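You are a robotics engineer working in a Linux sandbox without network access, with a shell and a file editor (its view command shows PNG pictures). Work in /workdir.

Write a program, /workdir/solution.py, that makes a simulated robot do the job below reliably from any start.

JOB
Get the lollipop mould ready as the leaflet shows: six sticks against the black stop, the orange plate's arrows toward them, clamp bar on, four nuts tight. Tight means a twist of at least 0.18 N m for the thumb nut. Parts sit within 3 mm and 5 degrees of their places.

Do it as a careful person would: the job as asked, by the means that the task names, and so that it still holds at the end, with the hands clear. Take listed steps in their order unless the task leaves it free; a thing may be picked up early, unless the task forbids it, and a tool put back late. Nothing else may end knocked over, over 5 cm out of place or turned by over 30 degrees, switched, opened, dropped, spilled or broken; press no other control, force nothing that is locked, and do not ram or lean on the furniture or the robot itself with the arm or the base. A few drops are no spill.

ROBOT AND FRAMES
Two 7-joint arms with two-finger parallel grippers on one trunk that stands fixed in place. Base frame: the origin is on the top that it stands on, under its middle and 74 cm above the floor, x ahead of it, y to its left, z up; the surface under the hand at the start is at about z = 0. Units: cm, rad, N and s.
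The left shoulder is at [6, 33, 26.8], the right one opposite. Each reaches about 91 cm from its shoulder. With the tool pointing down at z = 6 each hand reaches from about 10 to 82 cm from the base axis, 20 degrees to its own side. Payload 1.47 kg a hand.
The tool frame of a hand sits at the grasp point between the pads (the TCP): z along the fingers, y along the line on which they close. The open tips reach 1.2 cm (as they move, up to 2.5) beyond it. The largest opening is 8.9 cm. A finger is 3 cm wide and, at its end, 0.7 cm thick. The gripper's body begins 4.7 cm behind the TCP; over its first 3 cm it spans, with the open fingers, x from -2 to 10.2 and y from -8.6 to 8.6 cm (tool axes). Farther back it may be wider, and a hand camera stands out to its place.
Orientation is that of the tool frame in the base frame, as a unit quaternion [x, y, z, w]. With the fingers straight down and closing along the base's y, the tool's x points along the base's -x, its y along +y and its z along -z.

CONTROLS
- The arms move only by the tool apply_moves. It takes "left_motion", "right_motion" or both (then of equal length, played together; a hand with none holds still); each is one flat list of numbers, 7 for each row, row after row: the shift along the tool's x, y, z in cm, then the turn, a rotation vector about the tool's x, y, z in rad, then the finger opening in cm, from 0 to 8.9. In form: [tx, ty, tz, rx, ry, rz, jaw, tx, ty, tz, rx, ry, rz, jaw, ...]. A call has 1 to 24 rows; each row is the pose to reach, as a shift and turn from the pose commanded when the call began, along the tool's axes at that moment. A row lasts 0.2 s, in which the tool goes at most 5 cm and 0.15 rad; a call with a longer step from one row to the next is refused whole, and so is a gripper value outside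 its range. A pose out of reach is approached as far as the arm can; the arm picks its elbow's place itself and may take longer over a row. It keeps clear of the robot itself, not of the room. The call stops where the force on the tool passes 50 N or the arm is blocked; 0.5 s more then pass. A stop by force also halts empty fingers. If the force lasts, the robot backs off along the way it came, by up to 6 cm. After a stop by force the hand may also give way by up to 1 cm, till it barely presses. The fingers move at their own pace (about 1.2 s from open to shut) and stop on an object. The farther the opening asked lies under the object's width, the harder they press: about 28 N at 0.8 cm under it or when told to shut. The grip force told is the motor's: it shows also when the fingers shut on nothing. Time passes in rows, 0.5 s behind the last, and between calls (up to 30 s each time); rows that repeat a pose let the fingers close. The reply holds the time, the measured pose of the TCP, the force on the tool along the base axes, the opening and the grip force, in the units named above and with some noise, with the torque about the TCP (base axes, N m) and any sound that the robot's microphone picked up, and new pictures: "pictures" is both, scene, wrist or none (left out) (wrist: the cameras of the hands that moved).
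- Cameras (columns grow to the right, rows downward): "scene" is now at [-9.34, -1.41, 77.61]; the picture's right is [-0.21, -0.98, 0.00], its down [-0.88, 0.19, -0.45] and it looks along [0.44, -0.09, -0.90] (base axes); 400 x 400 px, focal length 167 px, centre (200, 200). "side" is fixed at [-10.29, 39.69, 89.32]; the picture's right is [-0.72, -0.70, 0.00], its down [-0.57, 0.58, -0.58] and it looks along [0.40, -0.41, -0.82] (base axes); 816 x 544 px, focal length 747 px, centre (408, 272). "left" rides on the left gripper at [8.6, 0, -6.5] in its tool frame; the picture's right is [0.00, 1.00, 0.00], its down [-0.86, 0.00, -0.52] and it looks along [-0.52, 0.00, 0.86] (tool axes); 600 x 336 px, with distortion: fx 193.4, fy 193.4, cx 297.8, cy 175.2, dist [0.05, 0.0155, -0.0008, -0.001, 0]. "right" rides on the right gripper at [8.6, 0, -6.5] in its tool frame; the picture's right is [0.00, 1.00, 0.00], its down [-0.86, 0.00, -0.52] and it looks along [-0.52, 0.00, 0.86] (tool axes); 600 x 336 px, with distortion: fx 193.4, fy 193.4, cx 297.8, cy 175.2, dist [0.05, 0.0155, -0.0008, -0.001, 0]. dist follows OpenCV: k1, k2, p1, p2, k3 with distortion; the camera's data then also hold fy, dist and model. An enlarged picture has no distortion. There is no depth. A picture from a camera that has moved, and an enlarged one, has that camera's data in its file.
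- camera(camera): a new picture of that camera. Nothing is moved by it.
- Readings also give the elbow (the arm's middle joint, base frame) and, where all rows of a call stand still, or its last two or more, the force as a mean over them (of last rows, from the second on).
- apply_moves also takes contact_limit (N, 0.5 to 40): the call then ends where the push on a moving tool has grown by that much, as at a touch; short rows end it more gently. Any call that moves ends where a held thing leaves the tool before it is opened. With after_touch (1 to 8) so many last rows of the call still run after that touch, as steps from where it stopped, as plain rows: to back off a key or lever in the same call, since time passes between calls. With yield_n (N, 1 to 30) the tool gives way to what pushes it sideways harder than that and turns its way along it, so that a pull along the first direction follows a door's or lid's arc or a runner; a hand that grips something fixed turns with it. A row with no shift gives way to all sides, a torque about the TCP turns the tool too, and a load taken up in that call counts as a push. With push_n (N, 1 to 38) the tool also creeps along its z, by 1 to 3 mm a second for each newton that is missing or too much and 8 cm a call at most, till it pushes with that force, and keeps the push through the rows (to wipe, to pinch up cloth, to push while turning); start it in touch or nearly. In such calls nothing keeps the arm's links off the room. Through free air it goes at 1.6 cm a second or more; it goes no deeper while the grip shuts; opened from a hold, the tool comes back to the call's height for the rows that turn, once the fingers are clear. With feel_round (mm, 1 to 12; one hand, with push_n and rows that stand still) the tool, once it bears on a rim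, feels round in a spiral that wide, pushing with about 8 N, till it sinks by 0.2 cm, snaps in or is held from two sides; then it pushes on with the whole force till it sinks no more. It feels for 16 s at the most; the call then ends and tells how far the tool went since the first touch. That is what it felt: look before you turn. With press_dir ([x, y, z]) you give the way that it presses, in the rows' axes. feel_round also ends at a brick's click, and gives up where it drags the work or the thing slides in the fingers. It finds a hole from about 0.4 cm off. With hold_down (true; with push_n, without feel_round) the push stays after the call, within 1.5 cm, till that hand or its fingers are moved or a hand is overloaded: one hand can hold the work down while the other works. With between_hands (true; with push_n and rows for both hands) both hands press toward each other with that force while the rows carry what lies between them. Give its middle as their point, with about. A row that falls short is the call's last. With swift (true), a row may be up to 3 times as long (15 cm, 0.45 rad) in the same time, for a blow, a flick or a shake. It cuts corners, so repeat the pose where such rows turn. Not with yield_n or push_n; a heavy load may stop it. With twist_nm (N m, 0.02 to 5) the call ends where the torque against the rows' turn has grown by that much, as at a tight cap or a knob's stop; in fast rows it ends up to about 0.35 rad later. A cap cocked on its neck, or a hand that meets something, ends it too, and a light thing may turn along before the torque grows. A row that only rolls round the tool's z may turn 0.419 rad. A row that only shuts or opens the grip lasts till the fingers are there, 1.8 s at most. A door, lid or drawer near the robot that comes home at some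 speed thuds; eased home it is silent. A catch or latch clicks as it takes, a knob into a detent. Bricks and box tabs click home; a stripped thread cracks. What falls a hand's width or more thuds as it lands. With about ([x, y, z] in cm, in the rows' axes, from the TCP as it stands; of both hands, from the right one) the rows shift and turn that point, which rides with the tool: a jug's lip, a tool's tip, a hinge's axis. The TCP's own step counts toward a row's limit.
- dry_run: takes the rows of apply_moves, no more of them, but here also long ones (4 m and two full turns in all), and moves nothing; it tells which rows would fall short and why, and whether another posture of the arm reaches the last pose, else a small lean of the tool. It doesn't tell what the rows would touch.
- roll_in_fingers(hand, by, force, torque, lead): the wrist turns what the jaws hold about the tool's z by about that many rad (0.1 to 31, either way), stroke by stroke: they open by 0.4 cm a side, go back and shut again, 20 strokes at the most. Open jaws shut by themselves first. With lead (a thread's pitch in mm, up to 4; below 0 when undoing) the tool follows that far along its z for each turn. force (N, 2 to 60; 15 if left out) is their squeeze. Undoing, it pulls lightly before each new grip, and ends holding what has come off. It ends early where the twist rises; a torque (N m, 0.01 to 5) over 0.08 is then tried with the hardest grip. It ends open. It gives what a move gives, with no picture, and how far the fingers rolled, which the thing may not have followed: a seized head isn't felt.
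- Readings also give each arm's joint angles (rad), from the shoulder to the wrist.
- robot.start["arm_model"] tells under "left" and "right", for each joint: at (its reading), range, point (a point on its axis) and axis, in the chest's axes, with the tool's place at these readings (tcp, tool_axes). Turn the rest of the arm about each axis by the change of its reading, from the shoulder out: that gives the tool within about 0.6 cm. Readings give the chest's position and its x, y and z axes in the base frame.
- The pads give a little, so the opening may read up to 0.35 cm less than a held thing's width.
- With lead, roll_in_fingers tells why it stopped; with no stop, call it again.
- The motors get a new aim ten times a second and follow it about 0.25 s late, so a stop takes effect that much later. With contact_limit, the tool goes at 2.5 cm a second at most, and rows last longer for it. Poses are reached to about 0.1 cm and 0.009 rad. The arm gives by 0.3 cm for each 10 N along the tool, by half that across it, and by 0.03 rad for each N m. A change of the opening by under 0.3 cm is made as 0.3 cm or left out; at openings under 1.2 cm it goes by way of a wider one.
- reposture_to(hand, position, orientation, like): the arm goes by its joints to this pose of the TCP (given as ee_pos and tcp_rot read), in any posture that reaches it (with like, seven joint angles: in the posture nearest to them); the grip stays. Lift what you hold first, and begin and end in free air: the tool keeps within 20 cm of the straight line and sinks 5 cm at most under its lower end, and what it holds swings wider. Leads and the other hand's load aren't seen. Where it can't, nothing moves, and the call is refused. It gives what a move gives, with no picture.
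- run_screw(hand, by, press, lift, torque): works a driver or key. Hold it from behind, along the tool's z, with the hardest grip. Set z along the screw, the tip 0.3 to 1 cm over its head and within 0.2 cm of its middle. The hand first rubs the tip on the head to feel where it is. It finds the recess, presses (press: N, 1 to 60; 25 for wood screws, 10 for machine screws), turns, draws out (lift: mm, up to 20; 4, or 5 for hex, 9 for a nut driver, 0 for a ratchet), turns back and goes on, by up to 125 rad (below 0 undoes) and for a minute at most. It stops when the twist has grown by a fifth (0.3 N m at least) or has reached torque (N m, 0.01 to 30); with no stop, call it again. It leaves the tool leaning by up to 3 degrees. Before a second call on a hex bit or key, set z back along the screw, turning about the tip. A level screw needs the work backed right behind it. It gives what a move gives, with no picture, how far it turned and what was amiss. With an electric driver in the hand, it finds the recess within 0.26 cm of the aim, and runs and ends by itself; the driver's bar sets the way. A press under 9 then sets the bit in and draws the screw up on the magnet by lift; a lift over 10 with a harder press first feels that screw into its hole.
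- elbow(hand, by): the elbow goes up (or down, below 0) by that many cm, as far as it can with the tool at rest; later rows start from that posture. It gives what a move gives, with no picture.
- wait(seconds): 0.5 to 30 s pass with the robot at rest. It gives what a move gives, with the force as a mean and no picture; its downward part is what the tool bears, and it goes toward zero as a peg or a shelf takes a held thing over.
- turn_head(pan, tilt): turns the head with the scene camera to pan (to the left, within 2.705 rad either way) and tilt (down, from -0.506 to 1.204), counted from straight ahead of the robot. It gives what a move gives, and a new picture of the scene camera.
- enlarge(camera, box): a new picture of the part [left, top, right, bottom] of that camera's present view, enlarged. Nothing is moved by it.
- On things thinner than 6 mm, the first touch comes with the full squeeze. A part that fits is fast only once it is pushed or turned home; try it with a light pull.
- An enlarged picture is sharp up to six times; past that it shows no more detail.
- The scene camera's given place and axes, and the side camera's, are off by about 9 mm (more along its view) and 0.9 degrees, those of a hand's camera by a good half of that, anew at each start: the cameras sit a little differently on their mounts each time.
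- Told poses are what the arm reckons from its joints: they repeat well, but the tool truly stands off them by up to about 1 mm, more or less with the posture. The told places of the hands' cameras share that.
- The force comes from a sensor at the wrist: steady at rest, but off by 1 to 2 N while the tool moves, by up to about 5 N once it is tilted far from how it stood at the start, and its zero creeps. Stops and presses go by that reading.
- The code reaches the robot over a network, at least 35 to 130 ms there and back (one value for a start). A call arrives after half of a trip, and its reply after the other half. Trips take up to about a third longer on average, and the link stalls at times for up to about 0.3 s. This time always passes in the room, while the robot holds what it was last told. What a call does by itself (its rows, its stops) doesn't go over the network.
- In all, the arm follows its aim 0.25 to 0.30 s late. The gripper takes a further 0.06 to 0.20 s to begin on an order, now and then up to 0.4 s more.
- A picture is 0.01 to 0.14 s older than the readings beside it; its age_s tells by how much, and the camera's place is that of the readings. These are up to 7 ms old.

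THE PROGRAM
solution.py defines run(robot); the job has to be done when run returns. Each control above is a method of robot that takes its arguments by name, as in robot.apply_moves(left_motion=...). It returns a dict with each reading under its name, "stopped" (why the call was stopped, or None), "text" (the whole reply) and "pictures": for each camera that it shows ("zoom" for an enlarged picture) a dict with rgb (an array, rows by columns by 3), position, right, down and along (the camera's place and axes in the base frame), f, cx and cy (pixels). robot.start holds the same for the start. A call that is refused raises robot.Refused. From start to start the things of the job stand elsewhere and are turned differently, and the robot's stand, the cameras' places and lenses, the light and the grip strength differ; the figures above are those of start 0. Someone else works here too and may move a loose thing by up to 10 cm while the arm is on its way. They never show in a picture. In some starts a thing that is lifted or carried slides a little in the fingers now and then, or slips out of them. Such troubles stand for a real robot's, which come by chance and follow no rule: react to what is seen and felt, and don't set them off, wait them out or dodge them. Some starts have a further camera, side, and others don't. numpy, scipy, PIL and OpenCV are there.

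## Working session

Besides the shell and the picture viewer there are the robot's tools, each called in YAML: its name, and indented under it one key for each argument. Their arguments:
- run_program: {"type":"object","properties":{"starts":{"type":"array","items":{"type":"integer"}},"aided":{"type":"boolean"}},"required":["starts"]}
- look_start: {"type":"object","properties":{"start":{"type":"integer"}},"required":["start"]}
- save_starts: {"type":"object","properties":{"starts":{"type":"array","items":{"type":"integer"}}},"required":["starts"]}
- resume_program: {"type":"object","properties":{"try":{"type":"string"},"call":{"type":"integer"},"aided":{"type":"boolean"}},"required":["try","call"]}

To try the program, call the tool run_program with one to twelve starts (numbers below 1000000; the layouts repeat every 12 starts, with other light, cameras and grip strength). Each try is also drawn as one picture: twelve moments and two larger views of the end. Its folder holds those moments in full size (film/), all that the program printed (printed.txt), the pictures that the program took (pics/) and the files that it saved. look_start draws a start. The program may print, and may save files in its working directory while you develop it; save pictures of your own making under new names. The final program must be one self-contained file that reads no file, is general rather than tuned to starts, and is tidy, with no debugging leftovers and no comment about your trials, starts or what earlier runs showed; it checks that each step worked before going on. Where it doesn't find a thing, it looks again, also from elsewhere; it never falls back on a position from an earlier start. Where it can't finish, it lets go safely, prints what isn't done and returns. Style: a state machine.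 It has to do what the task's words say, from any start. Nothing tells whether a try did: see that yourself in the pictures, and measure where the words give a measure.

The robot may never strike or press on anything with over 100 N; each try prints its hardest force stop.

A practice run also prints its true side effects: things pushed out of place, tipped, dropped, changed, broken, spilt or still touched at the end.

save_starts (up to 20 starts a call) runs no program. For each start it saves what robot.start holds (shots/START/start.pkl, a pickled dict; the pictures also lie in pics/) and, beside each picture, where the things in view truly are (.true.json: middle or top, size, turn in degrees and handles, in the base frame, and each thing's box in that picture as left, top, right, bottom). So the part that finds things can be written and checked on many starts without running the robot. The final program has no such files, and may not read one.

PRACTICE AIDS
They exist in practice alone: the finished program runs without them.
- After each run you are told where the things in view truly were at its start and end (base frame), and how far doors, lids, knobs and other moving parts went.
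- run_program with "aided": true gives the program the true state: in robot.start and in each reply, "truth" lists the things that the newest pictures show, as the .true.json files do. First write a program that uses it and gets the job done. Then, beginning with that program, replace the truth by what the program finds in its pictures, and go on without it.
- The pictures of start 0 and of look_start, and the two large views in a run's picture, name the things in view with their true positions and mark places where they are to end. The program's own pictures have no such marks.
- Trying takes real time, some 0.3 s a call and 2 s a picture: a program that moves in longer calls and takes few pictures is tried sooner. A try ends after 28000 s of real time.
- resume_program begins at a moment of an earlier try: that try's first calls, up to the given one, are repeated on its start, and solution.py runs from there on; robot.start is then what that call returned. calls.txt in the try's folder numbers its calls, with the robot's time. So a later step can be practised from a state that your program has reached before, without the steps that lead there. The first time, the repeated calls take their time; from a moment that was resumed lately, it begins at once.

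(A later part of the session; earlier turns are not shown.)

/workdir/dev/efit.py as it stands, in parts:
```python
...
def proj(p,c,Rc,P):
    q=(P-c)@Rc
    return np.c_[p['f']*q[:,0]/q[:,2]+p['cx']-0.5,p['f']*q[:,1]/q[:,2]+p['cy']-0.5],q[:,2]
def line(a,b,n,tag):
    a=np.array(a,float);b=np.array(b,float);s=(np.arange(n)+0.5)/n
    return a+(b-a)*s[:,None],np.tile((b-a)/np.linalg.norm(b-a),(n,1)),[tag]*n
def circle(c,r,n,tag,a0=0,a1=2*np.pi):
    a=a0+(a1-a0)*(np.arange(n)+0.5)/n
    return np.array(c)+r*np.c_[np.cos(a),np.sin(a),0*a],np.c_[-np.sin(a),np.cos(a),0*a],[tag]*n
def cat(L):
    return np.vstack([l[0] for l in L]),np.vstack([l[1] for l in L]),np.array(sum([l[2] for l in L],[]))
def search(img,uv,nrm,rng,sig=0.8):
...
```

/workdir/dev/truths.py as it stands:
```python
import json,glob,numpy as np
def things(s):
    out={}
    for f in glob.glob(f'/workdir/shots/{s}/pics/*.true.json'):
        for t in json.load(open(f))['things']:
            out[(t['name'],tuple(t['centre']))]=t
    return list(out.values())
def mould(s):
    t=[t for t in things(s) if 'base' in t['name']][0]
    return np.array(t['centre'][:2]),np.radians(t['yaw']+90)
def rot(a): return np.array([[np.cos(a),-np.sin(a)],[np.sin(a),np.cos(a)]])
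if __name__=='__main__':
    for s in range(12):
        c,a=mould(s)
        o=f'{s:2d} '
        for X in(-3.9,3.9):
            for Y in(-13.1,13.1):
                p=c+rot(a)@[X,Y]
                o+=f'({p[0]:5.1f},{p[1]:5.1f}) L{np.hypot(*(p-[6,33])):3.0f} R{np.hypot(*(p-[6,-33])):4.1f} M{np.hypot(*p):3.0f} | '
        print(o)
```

resume_program:
  try: "007_start6"
  call: 20
  aided: true

```text
start 6: the program ran to its end; ended at 201 s after 58 calls; force stops 0; side effects: lp nut3 is still touched; picture: runs/008_start6/film.png
truly, at the start (base frame, cm): lollipop mould base middle [26.2, -8.7, 2.0], turned -85.0 degrees; lollipop stick middle [33.5, 28.1, 1.9], turned -90.0 degrees; lollipop stick middle [33.5, 24.5, 1.9], turned -90.0 degrees; lollipop stick middle [33.5, 20.9, 1.9], turned -90.0 degrees; lollipop stick middle [33.5, 17.3, 1.9], turned -90.0 degrees; lollipop stick middle [33.5, 13.7, 1.9], turned -90.0 degrees; lollipop stick middle [33.5, 10.1, 1.9], turned -90.0 degrees; mould top plate middle [27.4, -41.4, 1.9], turned -85.0 degrees; clamp bar middle [19.5, -42.1, 1.8], turned -85.0 degrees; thumb nut middle [13.0, 24.0, 0.8], turned -103.0 degrees; thumb nut middle [14.6, 17.3, 0.8], turned -93.0 degrees; thumb nut middle [14.6, 11.6, 0.8], turned -82.0 degrees; thumb nut middle [25.2, 12.9, 0.8], turned -116.0 degrees; mould leaflet middle [55.1, -9.4, 13.3], turned -74.0 degrees; stick rest middle [33.5, 19.0, 1.1], turned -90.0 degrees; cocoa butter tub middle [63.5, 23.5, 4.8], turned -90.0 degrees
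truly, at the end (base frame, cm): lollipop mould base middle [26.3, -8.4, 2.0], turned -86.0 degrees; lollipop stick middle [33.5, 28.1, 1.9], turned -90.0 degrees; lollipop stick middle [33.5, 24.5, 1.9], turned -90.0 degrees; lollipop stick middle [33.5, 20.9, 1.9], turned -90.0 degrees; lollipop stick middle [33.5, 17.3, 1.9], turned -90.0 degrees; lollipop stick middle [33.5, 13.7, 1.9], turned -90.0 degrees; lollipop stick middle [33.5, 10.1, 1.9], turned -90.0 degrees; mould top plate middle [27.4, -41.4, 1.9], turned -85.0 degrees; clamp bar middle [19.5, -42.1, 1.8], turned -85.0 degrees; thumb nut middle [13.0, 24.0, 0.8], turned -103.0 degrees; thumb nut middle [14.6, 17.3, 0.8], turned -93.0 degrees; thumb nut middle [14.6, 11.6, 0.8], turned -82.0 degrees; thumb nut middle [29.0, 4.9, 3.8], turned -170.0 degrees; stick rest middle [33.5, 19.0, 1.1], turned -90.0 degrees; mould leaflet middle [55.1, -9.4, 13.3], turned -74.0 degrees; plate rest middle [23.4, -41.7, 0.7], turned -85.0 degrees
62 |  dt 3.9   NUT [29.0, 4.9, 3.8] -145.0 [3.0, 4.5] [([26.3, -8.4, 2.0], -86.0)]
    184.0 [29.04, 4.86, 6.18] F [-0.6, -0.5, 0.3] T [0.11, -0.05, 0.12] w 2.55 27.2 j7 -1.663 |  dt 2.6   NUT [29.0, 4.9, 3.8] -151.0 [3.0, 4.5] [([26.3, -8.4, 2.0], -86.0)]
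    185.1 [29.03, 4.86, 6.18] F [-0.4, 0.2, 0.2] T [-0.07, 0.03, 0.17] w 2.55 26.8 j7 -1.759 |  dt 2.5   NUT [29.0, 4.9, 3.8] -156.0 [3.0, 4.5] [([26.3, -8.4, 2.0], -86.0)]
    186.3 [29.03, 4.85, 6.18] F [-0.2, 0.0, 0.3] T [-0.01, 0.07, 0.17] w 2.55 26.3 j7 -1.855 |  dt 2.4   NUT [29.0, 4.9, 3.8] -162.0 [3.0, 4.5] [([26.3, -8.4, 2.0], -86.0)]
    187.4 [29.02, 4.85, 6.17] F [-0.7, -0.2, 0.3] T [-0.03, -0.01, 0.23] w 2.55 27.1 j7 -1.958 |  dt 3.4   NUT [29.0, 4.9, 3.8] -168.0 [3.0, 4.5] [([26.3, -8.4, 2.0], -86.0)]
    188.6 [29.02, 4.84, 6.17] F [-0.2, -0.5, 0.1] T [-0.01, 0.0, 0.22] w 2.55 27.6 j7 -2.054 |  dt 2.5   NUT [29.0, 4.9, 3.8] -170.0 [3.0, 4.5] [([26.3, -8.4, 2.0], -86.0)]
    190.3 [29.02, 4.83, 6.17] F [-0.1, 0.1, -0.1] T [-0.05, 0.05, 0.09] w 2.6 17.2 j7 -2.159 |  dt 3.8   NUT [29.0, 4.9, 3.8] -170.0 [3.0, 4.5] [([26.3, -8.4, 2.0], -86.0)]
    191.4 [29.02, 4.82, 6.17] F [0.0, -0.3, 0.1] T [-0.01, 0.06, 0.07] w 2.6 17.1 j7 -2.26 |  dt 2.2   NUT [29.0, 4.9, 3.8] -170.0 [3.0, 4.5] [([26.3, -8.4, 2.0], -86.0)]
    192.6 [29.01, 4.83, 6.16] F [0.0, 0.3, 0.2] T [-0.06, 0.03, -0.01] w 2.55 15.9 j7 -2.361 |  dt 2.4   NUT [29.0, 4.9, 3.8] -170.0 [3.0, 4.5] [([26.3, -8.4, 2.0], -86.0)]
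    193.8 [29.01, 4.82, 6.16] F [-0.2, 0.1, 0.0] T [-0.05, 0.02, 0.19] w 2.53 26.4 j7 -2.457 |  dt 2.6   NUT [29.0, 4.9, 3.8] -170.0 [3.0, 4.5] [([26.3, -8.4, 2.0], -86.0)]
    195.5 [29.0, 4.83, 6.16] F [-0.5, 0.2, 0.4] T [0.0, 0.04, 0.13] w 2.55 16.0 j7 -2.56 |  dt 4.6   NUT [29.0, 4.9, 3.8] -170.0 [3.0, 4.5] [([26.3, -8.4, 2.0], -86.0)]
    196.6 [29.0, 4.81, 6.16] F [-0.3, -0.1, -0.1] T [-0.04, 0.03, 0.1] w 2.6 16.1 j7 -2.656 |  dt 2.8   NUT [29.0, 4.9, 3.8] -170.0 [3.0, 4.5] [([26.3, -8.4, 2.0], -86.0)]
    197.8 [28.99, 4.81, 6.15] F [-0.4, 0.5, 0.1] T [-0.02, 0.02, 0.07] w 2.6 16.3 j7 -2.754 |  dt 2.6   NUT [29.0, 4.9, 3.8] -170.0 [3.0, 4.5] [([26.3, -8.4, 2.0], -86.0)]
    198.9 [28.99, 4.81, 6.15] F [-0.1, 0.0, 0.1] T [-0.05, 0.04, 0.0] w 2.55 16.1 j7 -2.861 |  dt 2.9   NUT [29.0, 4.9, 3.8] -170.0 [3.0, 4.5] [([26.3, -8.4, 2.0], -86.0)]
    200.7 [28.99, 4.82, 6.16] F [-2.4, 1.6, -0.2] T [-0.05, 0.03, 0.08] w 2.53 26.2 j7 -2.958 |  dt 3.3   NUT [29.0, 4.9, 3.8] -170.0 [3.0, 4.5] [([26.3, -8.4, 2.0], -86.0)]
```

```bash
cd /workdir; ls runs | tail -1; cut -c1-260 runs/008*/printed.txt
```

```text
008_start6
    154.0 [29.02, 4.77, 6.34] F [-0.1, 0.1, 0.3] T [-0.02, 0.01, 0.0] w 2.53 1.5 j7 -1.854 |  dt 3.1
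    158.1 [29.01, 4.96, 6.32] F [-2.0, 6.4, 3.5] T [0.09, -0.02, -0.01] w 2.53 26.4 j7 -3.063 |  dt 13.0   NUT [29.0, 4.9, 3.8] 156.0 [3.1, 4.6] [([26.3, -8.4, 2.0], -86.0)]
    160.8 [29.0, 4.83, 6.25] F [-0.1, 0.1, 0.1] T [-0.02, 0.0, 0.0] w 3.45 0.1 j7 -0.768 |  dt 5.4
    162.3 [29.01, 4.88, 6.24] F [0.0, 3.6, 0.9] T [-0.06, 0.01, -0.03] w 2.6 17.6 j7 -0.768 |  dt 3.7
    164.1 [28.97, 4.83, 6.2] F [-2.5, 0.8, 0.4] T [0.0, 0.12, -0.01] w 2.6 17.4 j7 -3.061 |  dt 5.7   NUT [29.0, 4.9, 3.8] 25.0 [3.1, 4.6] [([26.3, -8.4, 2.0], -86.0)]
    166.7 [29.04, 4.84, 6.18] F [-0.1, 0.0, 0.0] T [-0.01, 0.01, 0.0] w 3.4 0.0 j7 -0.768 |  dt 4.4
    167.8 [29.02, 4.88, 6.28] F [-0.5, 3.3, 0.8] T [-0.01, -0.02, 0.0] w 2.55 18.2 j7 -0.766 |  dt 2.0
    169.6 [28.97, 4.85, 6.24] F [-2.5, 0.8, 0.2] T [0.05, 0.03, 0.01] w 2.55 17.7 j7 -3.06 |  dt 5.0   NUT [29.0, 4.9, 3.8] -108.0 [3.0, 4.5] [([26.3, -8.4, 2.0], -86.0)]
    171.9 [29.02, 4.85, 6.21] F [-0.2, 0.1, 0.0] T [-0.02, 0.0, 0.0] w 3.4 0.1 j7 -0.764 |  dt 3.3
    173.0 [28.99, 4.89, 6.21] F [-1.1, 2.1, -0.1] T [0.02, 0.02, -0.02] w 2.55 3.5 j7 -0.771 |  dt 1.7
    174.1 [29.0, 4.88, 6.2] F [-2.6, 1.7, 0.4] T [0.02, 0.03, 0.02] w 2.53 2.8 j7 -0.871 |  dt 2.4   NUT [29.0, 4.9, 3.8] -109.0 [3.0, 4.5] [([26.3, -8.4, 2.0], -86.0)]
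    175.2 [29.01, 4.88, 6.2] F [-2.4, 1.2, 0.0] T [0.03, 0.05, 0.01] w 2.53 3.2 j7 -0.967 |  dt 2.6   NUT [29.0, 4.9, 3.8] -114.0 [3.0, 4.5] [([26.3, -8.4, 2.0], -86.0)]
    176.4 [29.0, 4.89, 6.2] F [-0.5, 0.4, -0.2] T [-0.04, 0.03, 0.02] w 2.53 3.0 j7 -1.07 |  dt 2.9   NUT [29.0, 4.9, 3.8] -120.0 [3.0, 4.5] [([26.3, -8.4, 2.0], -86.0)]
    177.5 [29.0, 4.88, 6.2] F [-0.4, 0.0, 0.4] T [-0.03, -0.01, 0.02] w 2.53 2.5 j7 -1.164 |  dt 3.0   NUT [29.0, 4.9, 3.8] -126.0 [3.0, 4.5] [([26.3, -8.4, 2.0], -86.0)]
    178.7 [29.0, 4.88, 6.19] F [-0.6, 0.1, -0.3] T [0.01, -0.05, 0.01] w 2.53 2.8 j7 -1.262 |  dt 2.9   NUT [29.0, 4.9, 3.8] -131.0 [3.0, 4.5] [([26.3, -8.4, 2.0], -86.0)]
    179.8 [29.0, 4.88, 6.19] F [0.0, 0.1, 0.2] T [-0.03, 0.06, 0.02] w 2.53 3.3 j7 -1.365 |  dt 3.0   NUT [29.0, 4.9, 3.8] -137.0 [3.0, 4.5] [([26.3, -8.4, 2.0], -86.0)]
    181.0 [29.0, 4.88, 6.19] F [-0.1, -0.3, -0.1] T [0.01, 0.0, 0.01] w 2.53 2.9 j7 -1.459 |  dt 2.5   NUT [29.0, 4.9, 3.8] -142.0 [3.0, 4.5] [([26.3, -8.4, 2.0], -86.0)]
    182.8 [29.04, 4.86, 6.18] F [0.1, 0.0, 0.1] T [0.01, -0.05, 0.02] w 2.55 17.0 j7 -1.562 |  dt 3.9   NUT [29.0, 4.9, 3.8] -145.0 [3.0, 4.5] [([26.3, -8.4, 2.0], -86.0)]
    184.0 [29.04, 4.86, 6.18] F [-0.6, -0.5, 0.3] T [0.11, -0.05, 0.12] w 2.55 27.2 j7 -1.663 |  dt 2.6   NUT [29.0, 4.9, 3.8] -151.0 [3.0, 4.5] [([26.3, -8.4, 2.0], -86.0)]
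    185.1 [29.03, 4.86, 6.18] F [-0.4, 0.2, 0.2] T [-0.07, 0.03, 0.17] w 2.55 26.8 j7 -1.759 |  dt 2.5   NUT [29.0, 4.9, 3.8] -156.0 [3.0, 4.5] [([26.3, -8.4, 2.0], -86.0)]
    186.3 [29.03, 4.85, 6.18] F [-0.2, 0.0, 0.3] T [-0.01, 0.07, 0.17] w 2.55 26.3 j7 -1.855 |  dt 2.4   NUT [29.0, 4.9, 3.8] -162.0 [3.0, 4.5] [([26.3, -8.4, 2.0], -86.0)]
    187.4 [29.02, 4.85, 6.17] F [-0.7, -0.2, 0.3] T [-0.03, -0.01, 0.23] w 2.55 27.1 j7 -1.958 |  dt 3.4   NUT [29.0, 4.9, 3.8] -168.0 [3.0, 4.5] [([26.3, -8.4, 2.0], -86.0)]
    188.6 [29.02, 4.84, 6.17] F [-0.2, -0.5, 0.1] T [-0.01, 0.0, 0.22] w 2.55 27.6 j7 -2.054 |  dt 2.5   NUT [29.0, 4.9, 3.8] -170.0 [3.0, 4.5] [([26.3, -8.4, 2.0], -86.0)]
    190.3 [29.02, 4.83, 6.17] F [-0.1, 0.1, -0.1] T [-0.05, 0.05, 0.09] w 2.6 17.2 j7 -2.159 |  dt 3.8   NUT [29.0, 4.9, 3.8] -170.0 [3.0, 4.5] [([26.3, -8.4, 2.0], -86.0)]
    191.4 [29.02, 4.82, 6.17] F [0.0, -0.3, 0.1] T [-0.01, 0.06, 0.07] w 2.6 17.1 j7 -2.26 |  dt 2.2   NUT [29.0, 4.9, 3.8] -170.0 [3.0, 4.5] [([26.3, -8.4, 2.0], -86.0)]
    192.6 [29.01, 4.83, 6.16] F [0.0, 0.3, 0.2] T [-0.06, 0.03, -0.01] w 2.55 15.9 j7 -2.361 |  dt 2.4   NUT [29.0, 4.9, 3.8] -170.0 [3.0, 4.5] [([26.3, -8.4, 2.0], -86.0)]
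    193.8 [29.01, 4.82, 6.16] F [-0.2, 0.1, 0.0] T [-0.05, 0.02, 0.19] w 2.53 26.4 j7 -2.457 |  dt 2.6   NUT [29.0, 4.9, 3.8] -170.0 [3.0, 4.5] [([26.3, -8.4, 2.0], -86.0)]
    195.5 [29.0, 4.83, 6.16] F [-0.5, 0.2, 0.4] T [0.0, 0.04, 0.13] w 2.55 16.0 j7 -2.56 |  dt 4.6   NUT [29.0, 4.9, 3.8] -170.0 [3.0, 4.5] [([26.3, -8.4, 2.0], -86.0)]
    196.6 [29.0, 4.81, 6.16] F [-0.3, -0.1, -0.1] T [-0.04, 0.03, 0.1] w 2.6 16.1 j7 -2.656 |  dt 2.8   NUT [29.0, 4.9, 3.8] -170.0 [3.0, 4.5] [([26.3, -8.4, 2.0], -86.0)]
    197.8 [28.99, 4.81, 6.15] F [-0.4, 0.5, 0.1] T [-0.02, 0.02, 0.07] w 2.6 16.3 j7 -2.754 |  dt 2.6   NUT [29.0, 4.9, 3.8] -170.0 [3.0, 4.5] [([26.3, -8.4, 2.0], -86.0)]
    198.9 [28.99, 4.81, 6.15] F [-0.1, 0.0, 0.1] T [-0.05, 0.04, 0.0] w 2.55 16.1 j7 -2.861 |  dt 2.9   NUT [29.0, 4.9, 3.8] -170.0 [3.0, 4.5] [([26.3, -8.4, 2.0], -86.0)]
    200.7 [28.99, 4.82, 6.16] F [-2.4, 1.6, -0.2] T [-0.05, 0.03, 0.08] w 2.53 26.2 j7 -2.958 |  dt 3.3   NUT [29.0, 4.9, 3.8] -170.0 [3.0, 4.5] [([26.3, -8.4, 2.0], -86.0)]
```

```bash
cd /workdir; python3 -c "
import pickle,numpy as np
from scipy.spatial.transform import Rotation as Rot
np.set_printoptions(precision=4,suppress=True,linewidth=200)
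print(pickle.load(open('dev/fit1.pkl','rb'))[1])
log=pickle.load(open('runs/003_start0/log.pkl','rb'))
b=[e for e in log if e['tag']=='base']
p=b[0]['pic']; print({k:(v if k!='rgb' else v.shape) for k,v in p.items()}); print(b[0]['rep']['right_ee_pos'],b[0]['rep']['right_tcp_rot'])
for e in b[:20]:
    p=e['pic'];R=Rot.from_quat(e['rep']['right_tcp_rot']);t=np.array(e['rep']['right_ee_pos'])
    Rc=Rot.from_matrix(np.array([p['right'],p['down'],p['along']]).T)
    print(np.array(p['position']),R.inv().apply(p['position']-t),(R.inv()*Rc).as_matrix()[:,2],(R.inv()*Rc).as_matrix()[:,0],p.get('age_s'))
"
```

```text
{'pitch': np.float64(3.996444004587911), 'zs': np.float64(0.9059119304266808), 'zb': 1.85, 'xb0': np.float64(1.1261461125895869), 'xb1': np.float64(6.721552529229854), 'xc': 3.9, 'rc': np.float64(1.5936527908108067), 'xs0': np.float64(-6.461122913271283), 'xk0': np.float64(-4.7520451118314675), 'xk1': np.float64(-3.0221635645407683), 'zk': np.float64(2.128038845762512), 'wk': np.float64(0.49447396004045857), 'xt0': np.float64(-6.381534275407791), 'xt1': np.float64(-5.959371965932951), 'zt': np.float64(2.3047378274222057), 'yt': np.float64(11.472388561051359), 'gw': np.float64(0.3084806780201331), 'sx0': np.float64(-3.886066224055031), 'sx1': np.float64(3.9129009512137634), 'sy': np.float64(13.089185319605823), 'sz': np.float64(3.7590614503881166), 'sr': np.float64(0.1894438513034123), 'yk': np.float64(14.299221780669896), 'ys': np.float64(14.38619161038413)}
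{'position': array([14.43, -8.46, 18.18]), 'right': array([-0.0001,  1.    , -0.0023]), 'down': array([0.9704, 0.0007, 0.2412]), 'along': array([ 0.2412, -0.0023, -0.9704]), 'f': 291.6, 'cx': 296.5, 'cy': 165.9, 'age_s': 0.035, 'rgb': (332, 600, 3)}
[20.87, -8.56, 9.49] [0.0, 0.989, -0.001, -0.149]
[14.43 -8.46 18.18] [ 8.7145  0.0847 -6.4071] [-0.5164 -0.0004  0.8563] [-0.0003  1.      0.0003] 0.035
[14.43 -8.47 18.18] [ 8.7145  0.0747 -6.407 ] [-0.5163 -0.0002  0.8564] [-0.0003  1.      0.0001] 0.029
[14.44 -8.47 18.18] [ 8.7049  0.0747 -6.41  ] [-0.5161 -0.0001  0.8566] [-0.0004  1.     -0.0001] 0.045
[14.45 -8.47 18.19] [ 8.6983  0.0747 -6.4225] [-0.516  -0.0001  0.8566] [-0.0005  1.     -0.0002] 0.028
[14.45 -8.47 18.19] [ 8.6983  0.0747 -6.4225] [-0.5159 -0.      0.8567] [-0.0006  1.     -0.0003] 0.022
[ 10.66 -15.2   18.72] [ 8.6528  0.1135 -6.4163] [-0.5162 -0.0013  0.8564] [-0.0003  1.      0.0013] 0.012
[ 10.66 -15.19  18.72] [ 8.6463  0.1211 -6.4163] [-0.5159 -0.0015  0.8566] [-0.0005  1.      0.0014] 0.029
[ 10.66 -15.18  18.72] [ 8.6398  0.1287 -6.4163] [-0.5156 -0.0016  0.8568] [-0.0007  1.      0.0015] 0.046
[ 10.67 -15.17  18.73] [ 8.6257  0.1298 -6.4263] [-0.5157 -0.0016  0.8567] [-0.001   1.      0.0013] 0.039
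[ 10.68 -15.16  18.73] [ 8.6116  0.131  -6.4263] [-0.5157 -0.0017  0.8567] [-0.0011  1.      0.0013] 0.045
[ 18.65 -19.83  20.46] [ 8.5704  0.1324 -6.4693] [-0.5168  0.0002  0.8561] [0.0011 1.     0.0005] 0.036
[ 18.63 -19.83  20.5 ] [ 8.5704  0.1526 -6.5092] [-0.5165 -0.0004  0.8563] [0.0012 1.     0.0012] 0.029
[ 18.63 -19.83  20.5 ] [ 8.5704  0.1526 -6.5092] [-0.5164 -0.0008  0.8564] [0.0007 1.     0.0014] 0.046
[ 18.63 -19.84  20.51] [ 8.5804  0.1526 -6.5192] [-0.5161 -0.0011  0.8565] [0.0004 1.     0.0015] 0.029
[ 18.63 -19.84  20.51] [ 8.5804  0.1526 -6.5192] [-0.5159 -0.0014  0.8567] [0.0001 1.     0.0017] 0.022
[ 22.96 -13.51  20.56] [ 8.5045  0.0557 -6.4774] [-0.5166 -0.0016  0.8562] [0.0003 1.     0.0021] 0.036
[ 22.94 -13.5   20.57] [ 8.4861  0.0641 -6.4913] [-0.5156 -0.0027  0.8568] [-0.0003  1.      0.0031] 0.043
[ 22.89 -13.49  20.55] [ 8.4423  0.0948 -6.4796] [-0.5143 -0.0038  0.8576] [-0.0007  1.      0.004 ] 0.036
[ 22.88 -13.49  20.55] [ 8.4358  0.1023 -6.4809] [-0.5138 -0.0039  0.8579] [-0.0007  1.      0.0041] 0.019
[ 22.88 -13.49  20.56] [ 8.4377  0.1023 -6.4907] [-0.5134 -0.004   0.8582] [-0.0007  1.      0.0043] 0.036
```

```bash
cd /workdir; cat > dev/fit2.py <<'E'
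import sys; sys.path.insert(0,'dev')
from efit import *
np.set_printoptions(precision=3,suppress=True,linewidth=200)
G=dict(pitch=4.0,zs=1.05,zb=2.0,xb0=1.11,xb1=6.7,xc=3.9,rc=1.595,xs0=-6.48,xk0=-4.77,xk1=-3.03,zk=2.28,wk=0.495,xt0=-6.39,xt1=-5.95,zt=2.46,yt=11.48,gw=0.31,sx0=-3.9,sx1=3.9,sy=13.1,sz=3.9,sr=0.19,yk=14.3,ys=14.39)
def model(g):
    L=[]
    H=14.5
    L+=[line([g['xb1'],-H,g['zb']],[g['xb1'],H,g['zb']],50,'bfar'),line([g['xs0'],-g['ys'],g['zs']],[g['xs0'],g['ys'],g['zs']],50,'snear')]
    for s in(-1,1):
        L+=[line([g['xb0'],s*H,g['zb']],[g['xb1'],s*H,g['zb']],16,'bend'),line([g['xk1']+.6,s*g['ys'],g['zs']],[g['xb0']-.6,s*g['ys'],g['zs']],10,'send'),line([g['xs0'],s*g['ys'],g['zs']],[g['xk0']-.5,s*g['ys'],g['zs']],5,'send'),
            line([g['xk0'],s*g['yk'],g['zk']],[g['xk1'],s*g['yk'],g['zk']],6,'kend'),line([g['xt0'],s*g['yt'],g['zt']],[g['xt1'],s*g['yt'],g['zt']],3,'tend')]
        L+=[circle([g['sx0'],s*g['sy'],g['sz']],g['sr'],12,'stud'),circle([g['sx1'],s*g['sy'],g['sz']],g['sr'],12,'stud')]
        L+=[line([g[k],s*10.8,g['zk']],[g[k],s*14.3,g['zk']],8,'klong') for k in('xk0','xk1')]
        L+=[line([g['xb0'],s*10.8,g['zb']],[g['xb0'],s*14.3,g['zb']],8,'bnear')]
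    L+=[line([g[k],-11,g['zt']],[g[k],11,g['zt']],30,'tlong') for k in('xt0','xt1')]
    for i in range(6):
        y=(i-2.5)*g["pitch"]
        L+=[circle([g['xc'],y,g['zb']],g['rc'],24,'cav',-2.7,2.7)]
        for s in(-1,1):
            L+=[line([g['xk0'],y+s*g['wk'],g['zk']],[g['xk1'],y+s*g['wk'],g['zk']],5,'slot'),line([g['xb0'],y+s*g['gw'],g['zb']],[g['xb0']+1.3,y+s*g['gw'],g['zb']],4,'groove')]
        if i<5:
            L+=[line([g[k],y+.7,g['zk']],[g[k],y+3.3,g['zk']],5,'klong') for k in('xk0','xk1')]+[line([g['xb0'],y+.5,g['zb']],[g['xb0'],y+3.5,g['zb']],5,'bnear')]
    return cat(L)
P,T,tags=model(G)
def H(R,t): M=np.eye(4);M[:3,:3]=R;M[:3,3]=t;return M
def E(x): return H(Rot.from_rotvec(x[3:6]).as_matrix(),x[:3])
def lg(M): return np.r_[M[:3,3],Rot.from_matrix(M[:3,:3]).as_rotvec()]
def told(p): return H(Rot.from_matrix(np.array([p['right'],p['down'],p['along']]).T).as_matrix(),p['position'])
a=np.arctan2(0.5165,0.8562)
MOUNT=H(np.array([[0,1,0],[-np.cos(a),0,-np.sin(a)],[-np.sin(a),0,np.cos(a)]]).T,[8.6,0,-6.5])
def fit(pics,M,ranges,free):
    n=len(pics);x=np.zeros(9+6*n)
    def poses(x):
        Mm=M@E(np.r_[x[6],x[7],0,0,0,x[8]])
        return [np.linalg.inv(Mm)@told(p)@E(x[:6])@E(x[9+6*k:15+6*k]) for k,p in enumerate(pics)]
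    for it,rng in enumerate(ranges):
        obs=[]
        for p,C in zip(pics,poses(x)):
            uv,z=proj(p,C[:3,3],C[:3,:3],P);u2,_=proj(p,C[:3,3],C[:3,:3],P+T*0.01)
            t=u2-uv;t/=np.linalg.norm(t,axis=1)[:,None];nn=np.c_[-t[:,1],t[:,0]]
            h,w=p['rgb'].shape[:2];m=(uv[:,0]>5)&(uv[:,0]<w-5)&(uv[:,1]>5)&(uv[:,1]<h-5)
            if it<3: m&=np.isin(tags,['bfar','bend','send','snear','kend','cav'])
            i=np.nonzero(m)[0];off,st=search(p['rgb'],uv[i],nn[i],rng);ok=st>0.015
            obs.append((i[ok],uv[i][ok]+off[ok,None]*nn[i][ok],nn[i][ok]))
        def res(x):
            r=[((proj(p,C[:3,3],C[:3,:3],P[i])[0]-q)*nn).sum(1) for p,C,(i,q,nn) in zip(pics,poses(x),obs)]
            return np.concatenate(r+[x[:6]*[1,1,1,50,50,50],x[9:]*np.tile([1,1,1,30,30,30],n)*(100 if it<free else 3)])
        s=least_squares(res,x,loss='soft_l1' if it<2 else 'cauchy',f_scale=max(0.4,rng/6),max_nfev=8,x_scale='jac');x=s.x
    return x,poses(x),np.median(abs(s.fun))
if __name__=='__main__':
  out={}
  for st,hand in((1,'right'),(2,'right'),(6,'right'),(9,'right'),(6,'left'),(9,'left')):
    log=pickle.load(open(f'runs/006_start{st}/log.pkl','rb'))
    t=[t for t in log[0]['truth'] if 'base' in t['name']][0]
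    M=H(Rot.from_euler('z',np.radians(t['yaw']+90)).as_matrix(),t['centre'][:2]+[0])
    es=[e for e in log if e['tag']=='base' and e['hand']==hand]
    x,C,r=fit([e['pic'] for e in es],M,[14,10,7,5,4,3,2.5,2,2],5)
    print(st,hand,'res',round(r,3),x[:9])
    out[st,hand]=(es,C,M)
    for name in('cam','tcp'):
        A=[told(e['pic'])@np.linalg.inv(MOUNT) if name=='cam' else H(Rot.from_quat(e['rep'][hand+'_tcp_rot']).as_matrix(),e['rep'][hand+'_ee_pos']) for e in es]
        def res(y):
            r=[]
            for a_,c in zip(A,C):
                D=np.linalg.inv(M@E(y[6:])@c@np.linalg.inv(MOUNT@E(y[:6])))@a_
                r.append(lg(D)*[1,1,1,12,12,12])
            return np.concatenate(r)
        s=least_squares(res,np.zeros(12))
        print('  ',name,'mount',s.x[:6],'mould',s.x[6:],'rms',np.sqrt((s.fun.reshape(-1,6)**2).mean(0)))
  pickle.dump(out,open('dev/fit2.pkl','wb'))
E
time python3 dev/fit2.py
```

```text
1 right res 0.182 [-0.21  -0.489 -0.132  0.009 -0.005  0.002 -0.292  0.088  0.001]
   cam mount [-0.173 -0.527 -0.087  0.009 -0.007  0.005] mould [-0.302  0.083 -0.054 -0.001  0.    -0.002] rms [0.012 0.015 0.015 0.011 0.003 0.005]
   tcp mount [-0.159 -0.546 -0.123  0.008 -0.007  0.007] mould [-0.213  0.028  0.046 -0.     0.    -0.005] rms [0.009 0.012 0.025 0.012 0.006 0.015]
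2 right res 0.144 [-0.093  0.443  0.37   0.006 -0.001  0.001 -0.315 -0.009  0.005]
   cam mount [-0.088  0.44   0.383  0.007 -0.002  0.002] mould [-0.338  0.012 -0.012  0.001  0.001  0.005] rms [0.01  0.009 0.013 0.012 0.009 0.005]
   tcp mount [-0.143  0.352  0.461  0.006  0.001 -0.004] mould [-0.205 -0.043 -0.035 -0.     0.     0.009] rms [0.016 0.018 0.038 0.01  0.008 0.011]
6 right res 0.152 [ 0.419 -0.187  1.243  0.004  0.005  0.001 -0.164 -0.086 -0.   ]
   cam mount [ 0.394 -0.202  1.275  0.004  0.006 -0.002] mould [-0.205 -0.063 -0.031  0.002  0.002  0.002] rms [0.007 0.015 0.01  0.012 0.01  0.005]
   tcp mount [ 0.383 -0.231  1.241  0.004  0.005 -0.   ] mould [-0.246  0.035  0.044  0.     0.002  0.002] rms [0.008 0.008 0.013 0.012 0.015 0.012]
9 right res 0.176 [ 0.169 -0.249 -0.461 -0.007 -0.    -0.002 -0.027 -0.028 -0.007]
   cam mount [ 0.181 -0.275 -0.427 -0.007 -0.001 -0.001] mould [-0.045 -0.019 -0.042  0.     0.001 -0.008] rms [0.008 0.018 0.014 0.016 0.008 0.004]
   tcp mount [ 0.137 -0.327 -0.399 -0.008  0.002 -0.005] mould [-0.138  0.017 -0.023  0.     0.    -0.004] rms [0.011 0.019 0.01  0.016 0.01  0.012]
6 left res 0.157 [ 0.289  0.071 -1.331 -0.002 -0.002 -0.005 -0.108  0.126 -0.001]
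   cam mount [ 0.249  0.022 -1.251 -0.003  0.    -0.008] mould [-0.127  0.141 -0.091  0.001  0.001  0.003] rms [0.011 0.016 0.016 0.011 0.013 0.003]
   tcp mount [ 0.265 -0.007 -1.161 -0.003 -0.002 -0.006] mould [-0.21   0.034 -0.086 -0.     0.     0.002] rms [0.016 0.013 0.024 0.017 0.018 0.013]
9 left res 0.155 [ 0.949  0.063  0.637 -0.007 -0.    -0.001 -0.101  0.153 -0.005]
   cam mount [ 0.933  0.072  0.62  -0.007  0.001 -0.003] mould [-0.125  0.172  0.028  0.001  0.001 -0.003] rms [0.009 0.006 0.008 0.007 0.004 0.004]
   tcp mount [ 0.94   0.071  0.558 -0.007  0.    -0.004] mould [-0.102  0.039  0.108 -0.    -0.    -0.003] rms [0.011 0.019 0.028 0.011 0.016 0.01 ]
real	0m23.856s
user	0m43.401s
sys	0m0.295s
```

```bash
cd /workdir; mkdir -p src; cat > src/a_geometry.py <<'E'
"""Gets the lollipop mould ready: six sticks, the orange plate, the clamp bar, four tight nuts.

Lengths are in cm and angles in rad.  A pose is a 4 x 4 matrix in the robot's base frame.
"""
import cv2
import numpy as np
from scipy.ndimage import map_coordinates
from scipy.optimize import least_squares
from scipy.spatial.transform import Rotation


class Trouble(Exception):
    """A step did not work out."""


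# ------------------------------------------------------------------------------------ geometry

def pose(place=(0, 0, 0), turn=(0, 0, 0)):
    matrix = np.eye(4)
    matrix[:3, :3] = cv2.Rodrigues(np.array(turn, float))[0]
    matrix[:3, 3] = place
    return matrix


def flat(place, yaw):
    return pose(place, (0, 0, yaw))


def shifted(matrix, by):
    return pose(by) @ matrix


def raised(matrix, by):
    return shifted(matrix, (0, 0, by))


def inverse(matrix):
    return np.linalg.inv(matrix)


def apply(matrix, points):
    return np.asarray(points, float) @ matrix[:3, :3].T + matrix[:3, 3]


def turn_of(matrix):
    return Rotation.from_matrix(matrix[..., :3, :3]).as_rotvec()


def yaw_of(matrix):
    """The heading of a pose, taken from its y axis."""
    return np.arctan2(-matrix[0, 1], matrix[1, 1])


def gap(a, b):
    return np.linalg.norm(a[:3, 3] - b[:3, 3])


def wrap(angle):
    return (angle + np.pi) % (2 * np.pi) - np.pi


def unit(vectors):
    return vectors / (np.linalg.norm(vectors, axis=-1, keepdims=True) + 1e-12)


def downward(place, yaw, lean=0.0):
    """A tool pose with the fingers down, leaning about the line on which they close."""
    return flat(place, yaw) @ pose(turn=(0, np.pi + lean, 0))


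def lean_of(tool):
    level = flat((0, 0, 0), -yaw_of(tool)) @ tool
    return np.arctan2(-level[0, 2], -level[2, 2])


def segment_distance(points, a, b):
    along = b - a
    share = np.sum((points - a) * along, -1) / np.sum(along * along, -1)
    return np.linalg.norm(points - a - np.clip(share, 0, 1)[..., None] * along, axis=-1)

E
cat > dev/kin0.py <<'E'
import sys,pickle,time; sys.path[:0]=['dev','src']
from a_geometry import *
from truths import *
np.set_printoptions(precision=2,suppress=True,linewidth=200)
class Chain:
    def __init__(self,start,side):
        m=start['arm_model'][side]; chest=np.array(start['chest position'])
        self.at=np.array(m['at']); self.axes=unit(np.array(m['axis'])); self.points=np.array(m['point'])+chest
        self.tool=pose(np.array(m['tcp'])+chest); self.tool[:3,:3]=Rotation.from_matrix(np.array(m['tool_axes']).T).as_matrix()
        self.low,self.high=np.array(m['range']).T
    def forward(self,q):
        frame=np.tile(np.eye(4),(len(q),1,1)); axes=[];points=[]
        for w,p,a in zip(self.axes,self.points,(q-self.at).T):
            axes.append(frame[:,:3,:3]@w); points.append(frame[:,:3,:3]@p+frame[:,:3,3])
            step=np.tile(np.eye(4),(len(q),1,1)); step[:,:3,:3]=Rotation.from_rotvec(a[:,None]*w).as_matrix(); step[:,:3,3]=p-step[:,:3,:3]@p
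            frame=frame@step
        return np.stack(axes,1),np.stack(points,1),frame@self.tool
if __name__=='__main__':
  for s in (0,1,5):
    st=pickle.load(open(f'shots/{s}/start.pkl','rb'))
    for side in('left','right'):
        c=Chain(st,side); a,p,t=c.forward(np.zeros((1,7)))
        print(side,a[0].round(2).tolist(),p[0].round(1).tolist(),t[0].round(2).tolist())
  st=pickle.load(open('shots/6/start.pkl','rb'));c=Chain(st,'left')
  print(c.forward(np.array([[1.772, -0.302, -1.124, 2.892, -0.635, 0.469, -1.894]]))[2])
E
python3 dev/kin0.py; python3 dev/showlog.py runs/006_start6 3 1 2 3 4 5 14 15 16 6; cat dev/showlog.py dev/mont.py
```

```text
left [[0.0, 0.0, -1.0], [0.0, 1.0, 0.0], [0.0, -0.0, -1.0], [0.0, 1.0, 0.0], [0.0, -0.0, -1.0], [0.0, 1.0, -0.0], [0.0, 0.0, -1.0]] [[6.0, 33.0, 26.8], [6.0, 33.0, 26.8], [6.0, 33.0, 56.1], [11.2, 33.0, 56.1], [3.5, 33.0, 90.3], [3.5, 33.0, 90.3], [-4.1, 33.0, 100.1]] [[-1.0, -0.0, -0.0, -4.09], [0.0, -1.0, -0.0, 33.01], [-0.0, -0.0, 1.0, 115.03], [0.0, 0.0, 0.0, 1.0]]
right [[0.0, 0.0, 1.0], [-0.0, 1.0, 0.0], [0.0, 0.0, 1.0], [0.0, 1.0, -0.0], [-0.0, -0.0, 1.0], [0.0, 1.0, -0.0], [-0.0, 0.0, 1.0]] [[6.0, -33.0, 26.8], [6.0, -33.0, 26.8], [6.0, -33.0, 56.1], [11.2, -33.0, 56.1], [3.5, -33.0, 90.4], [3.5, -33.0, 90.4], [-4.1, -33.0, 100.1]] [[-1.0, -0.0, -0.0, -4.11], [0.0, -1.0, 0.0, -32.99], [-0.0, 0.0, 1.0, 115.04], [0.0, 0.0, 0.0, 1.0]]
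left [[0.0, 0.0, -1.0], [0.0, 1.0, 0.0], [0.0, 0.0, -1.0], [0.0, 1.0, 0.0], [0.0, 0.0, -1.0], [0.0, 1.0, 0.0], [-0.0, 0.0, -1.0]] [[6.0, 33.0, 26.8], [6.0, 33.0, 26.8], [6.0, 33.0, 56.1], [11.3, 33.0, 56.1], [3.5, 33.0, 90.4], [3.5, 33.0, 90.4], [-4.1, 33.0, 100.1]] [[-1.0, -0.0, 0.0, -4.11], [0.0, -1.0, -0.0, 32.99], [0.0, -0.0, 1.0, 115.04], [0.0, 0.0, 0.0, 1.0]]
right [[0.0, 0.0, 1.0], [-0.0, 1.0, 0.0], [0.0, 0.0, 1.0], [-0.0, 1.0, -0.0], [-0.0, 0.0, 1.0], [-0.0, 1.0, -0.0], [-0.0, 0.0, 1.0]] [[6.0, -33.0, 26.8], [6.0, -33.0, 26.8], [6.0, -33.0, 56.1], [11.2, -33.0, 56.1], [3.5, -33.0, 90.4], [3.5, -33.0, 90.4], [-4.1, -33.0, 100.1]] [[-1.0, 0.0, -0.0, -4.11], [-0.0, -1.0, 0.0, -33.01], [-0.0, 0.0, 1.0, 115.03], [0.0, 0.0, 0.0, 1.0]]
left [[0.0, 0.0, -1.0], [-0.0, 1.0, 0.0], [0.0, -0.0, -1.0], [0.0, 1.0, -0.0], [-0.0, -0.0, -1.0], [0.0, 1.0, -0.0], [-0.0, -0.0, -1.0]] [[6.0, 33.0, 26.8], [6.0, 33.0, 26.8], [6.0, 33.0, 56.1], [11.3, 33.0, 56.1], [3.5, 33.0, 90.4], [3.5, 33.0, 90.4], [-4.1, 33.0, 100.1]] [[-1.0, -0.0, 0.0, -4.09], [0.0, -1.0, 0.0, 33.0], [0.0, 0.0, 1.0, 115.04], [0.0, 0.0, 0.0, 1.0]]
right [[0.0, 0.0, 1.0], [-0.0, 1.0, 0.0], [0.0, 0.0, 1.0], [-0.0, 1.0, 0.0], [-0.0, -0.0, 1.0], [0.0, 1.0, -0.0], [-0.0, -0.0, 1.0]] [[6.0, -33.0, 26.8], [6.0, -33.0, 26.8], [6.0, -33.0, 56.1], [11.2, -33.0, 56.1], [3.5, -33.0, 90.4], [3.5, -33.0, 90.4], [-4.1, -33.0, 100.1]] [[-1.0, -0.0, -0.0, -4.11], [0.0, -1.0, -0.0, -33.01], [-0.0, -0.0, 1.0, 115.04], [0.0, 0.0, 0.0, 1.0]]
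[[[-1.    0.   -0.   25.21]
  [ 0.    1.    0.   12.86]
  [ 0.    0.   -1.    2.93]
  [ 0.    0.    0.    1.  ]]]

import sys,pickle; sys.path.insert(0,'dev')
from mont import mont
log=pickle.load(open(sys.argv[1]+'/log.pkl','rb'))
print([(i,e['tag']) for i,e in enumerate(log)] if len(sys.argv)<4 else '')
if len(sys.argv)>3: mont([log[int(i)]['pic']['rgb'] for i in sys.argv[3:]],int(sys.argv[2]),'dev/m1.png')
import sys
from PIL import Image
import numpy as np
def mont(files,cols,out,scale=1):
    ims=[Image.open(f).convert('RGB') if isinstance(f,str) else Image.fromarray(f) for f in files]
    if scale!=1: ims=[i.resize((int(i.width*scale),int(i.height*scale)),Image.LANCZOS) for i in ims]
    w=max(i.width for i in ims);h=max(i.height for i in ims)
    rows=(len(ims)+cols-1)//cols
    M=Image.new('RGB',(w*cols,h*rows))
    for k,i in enumerate(ims): M.paste(i,((k%cols)*w,(k//cols)*h))
    M.save(out)
if __name__=='__main__':
    mont(sys.argv[3:],int(sys.argv[2]),sys.argv[1])
```

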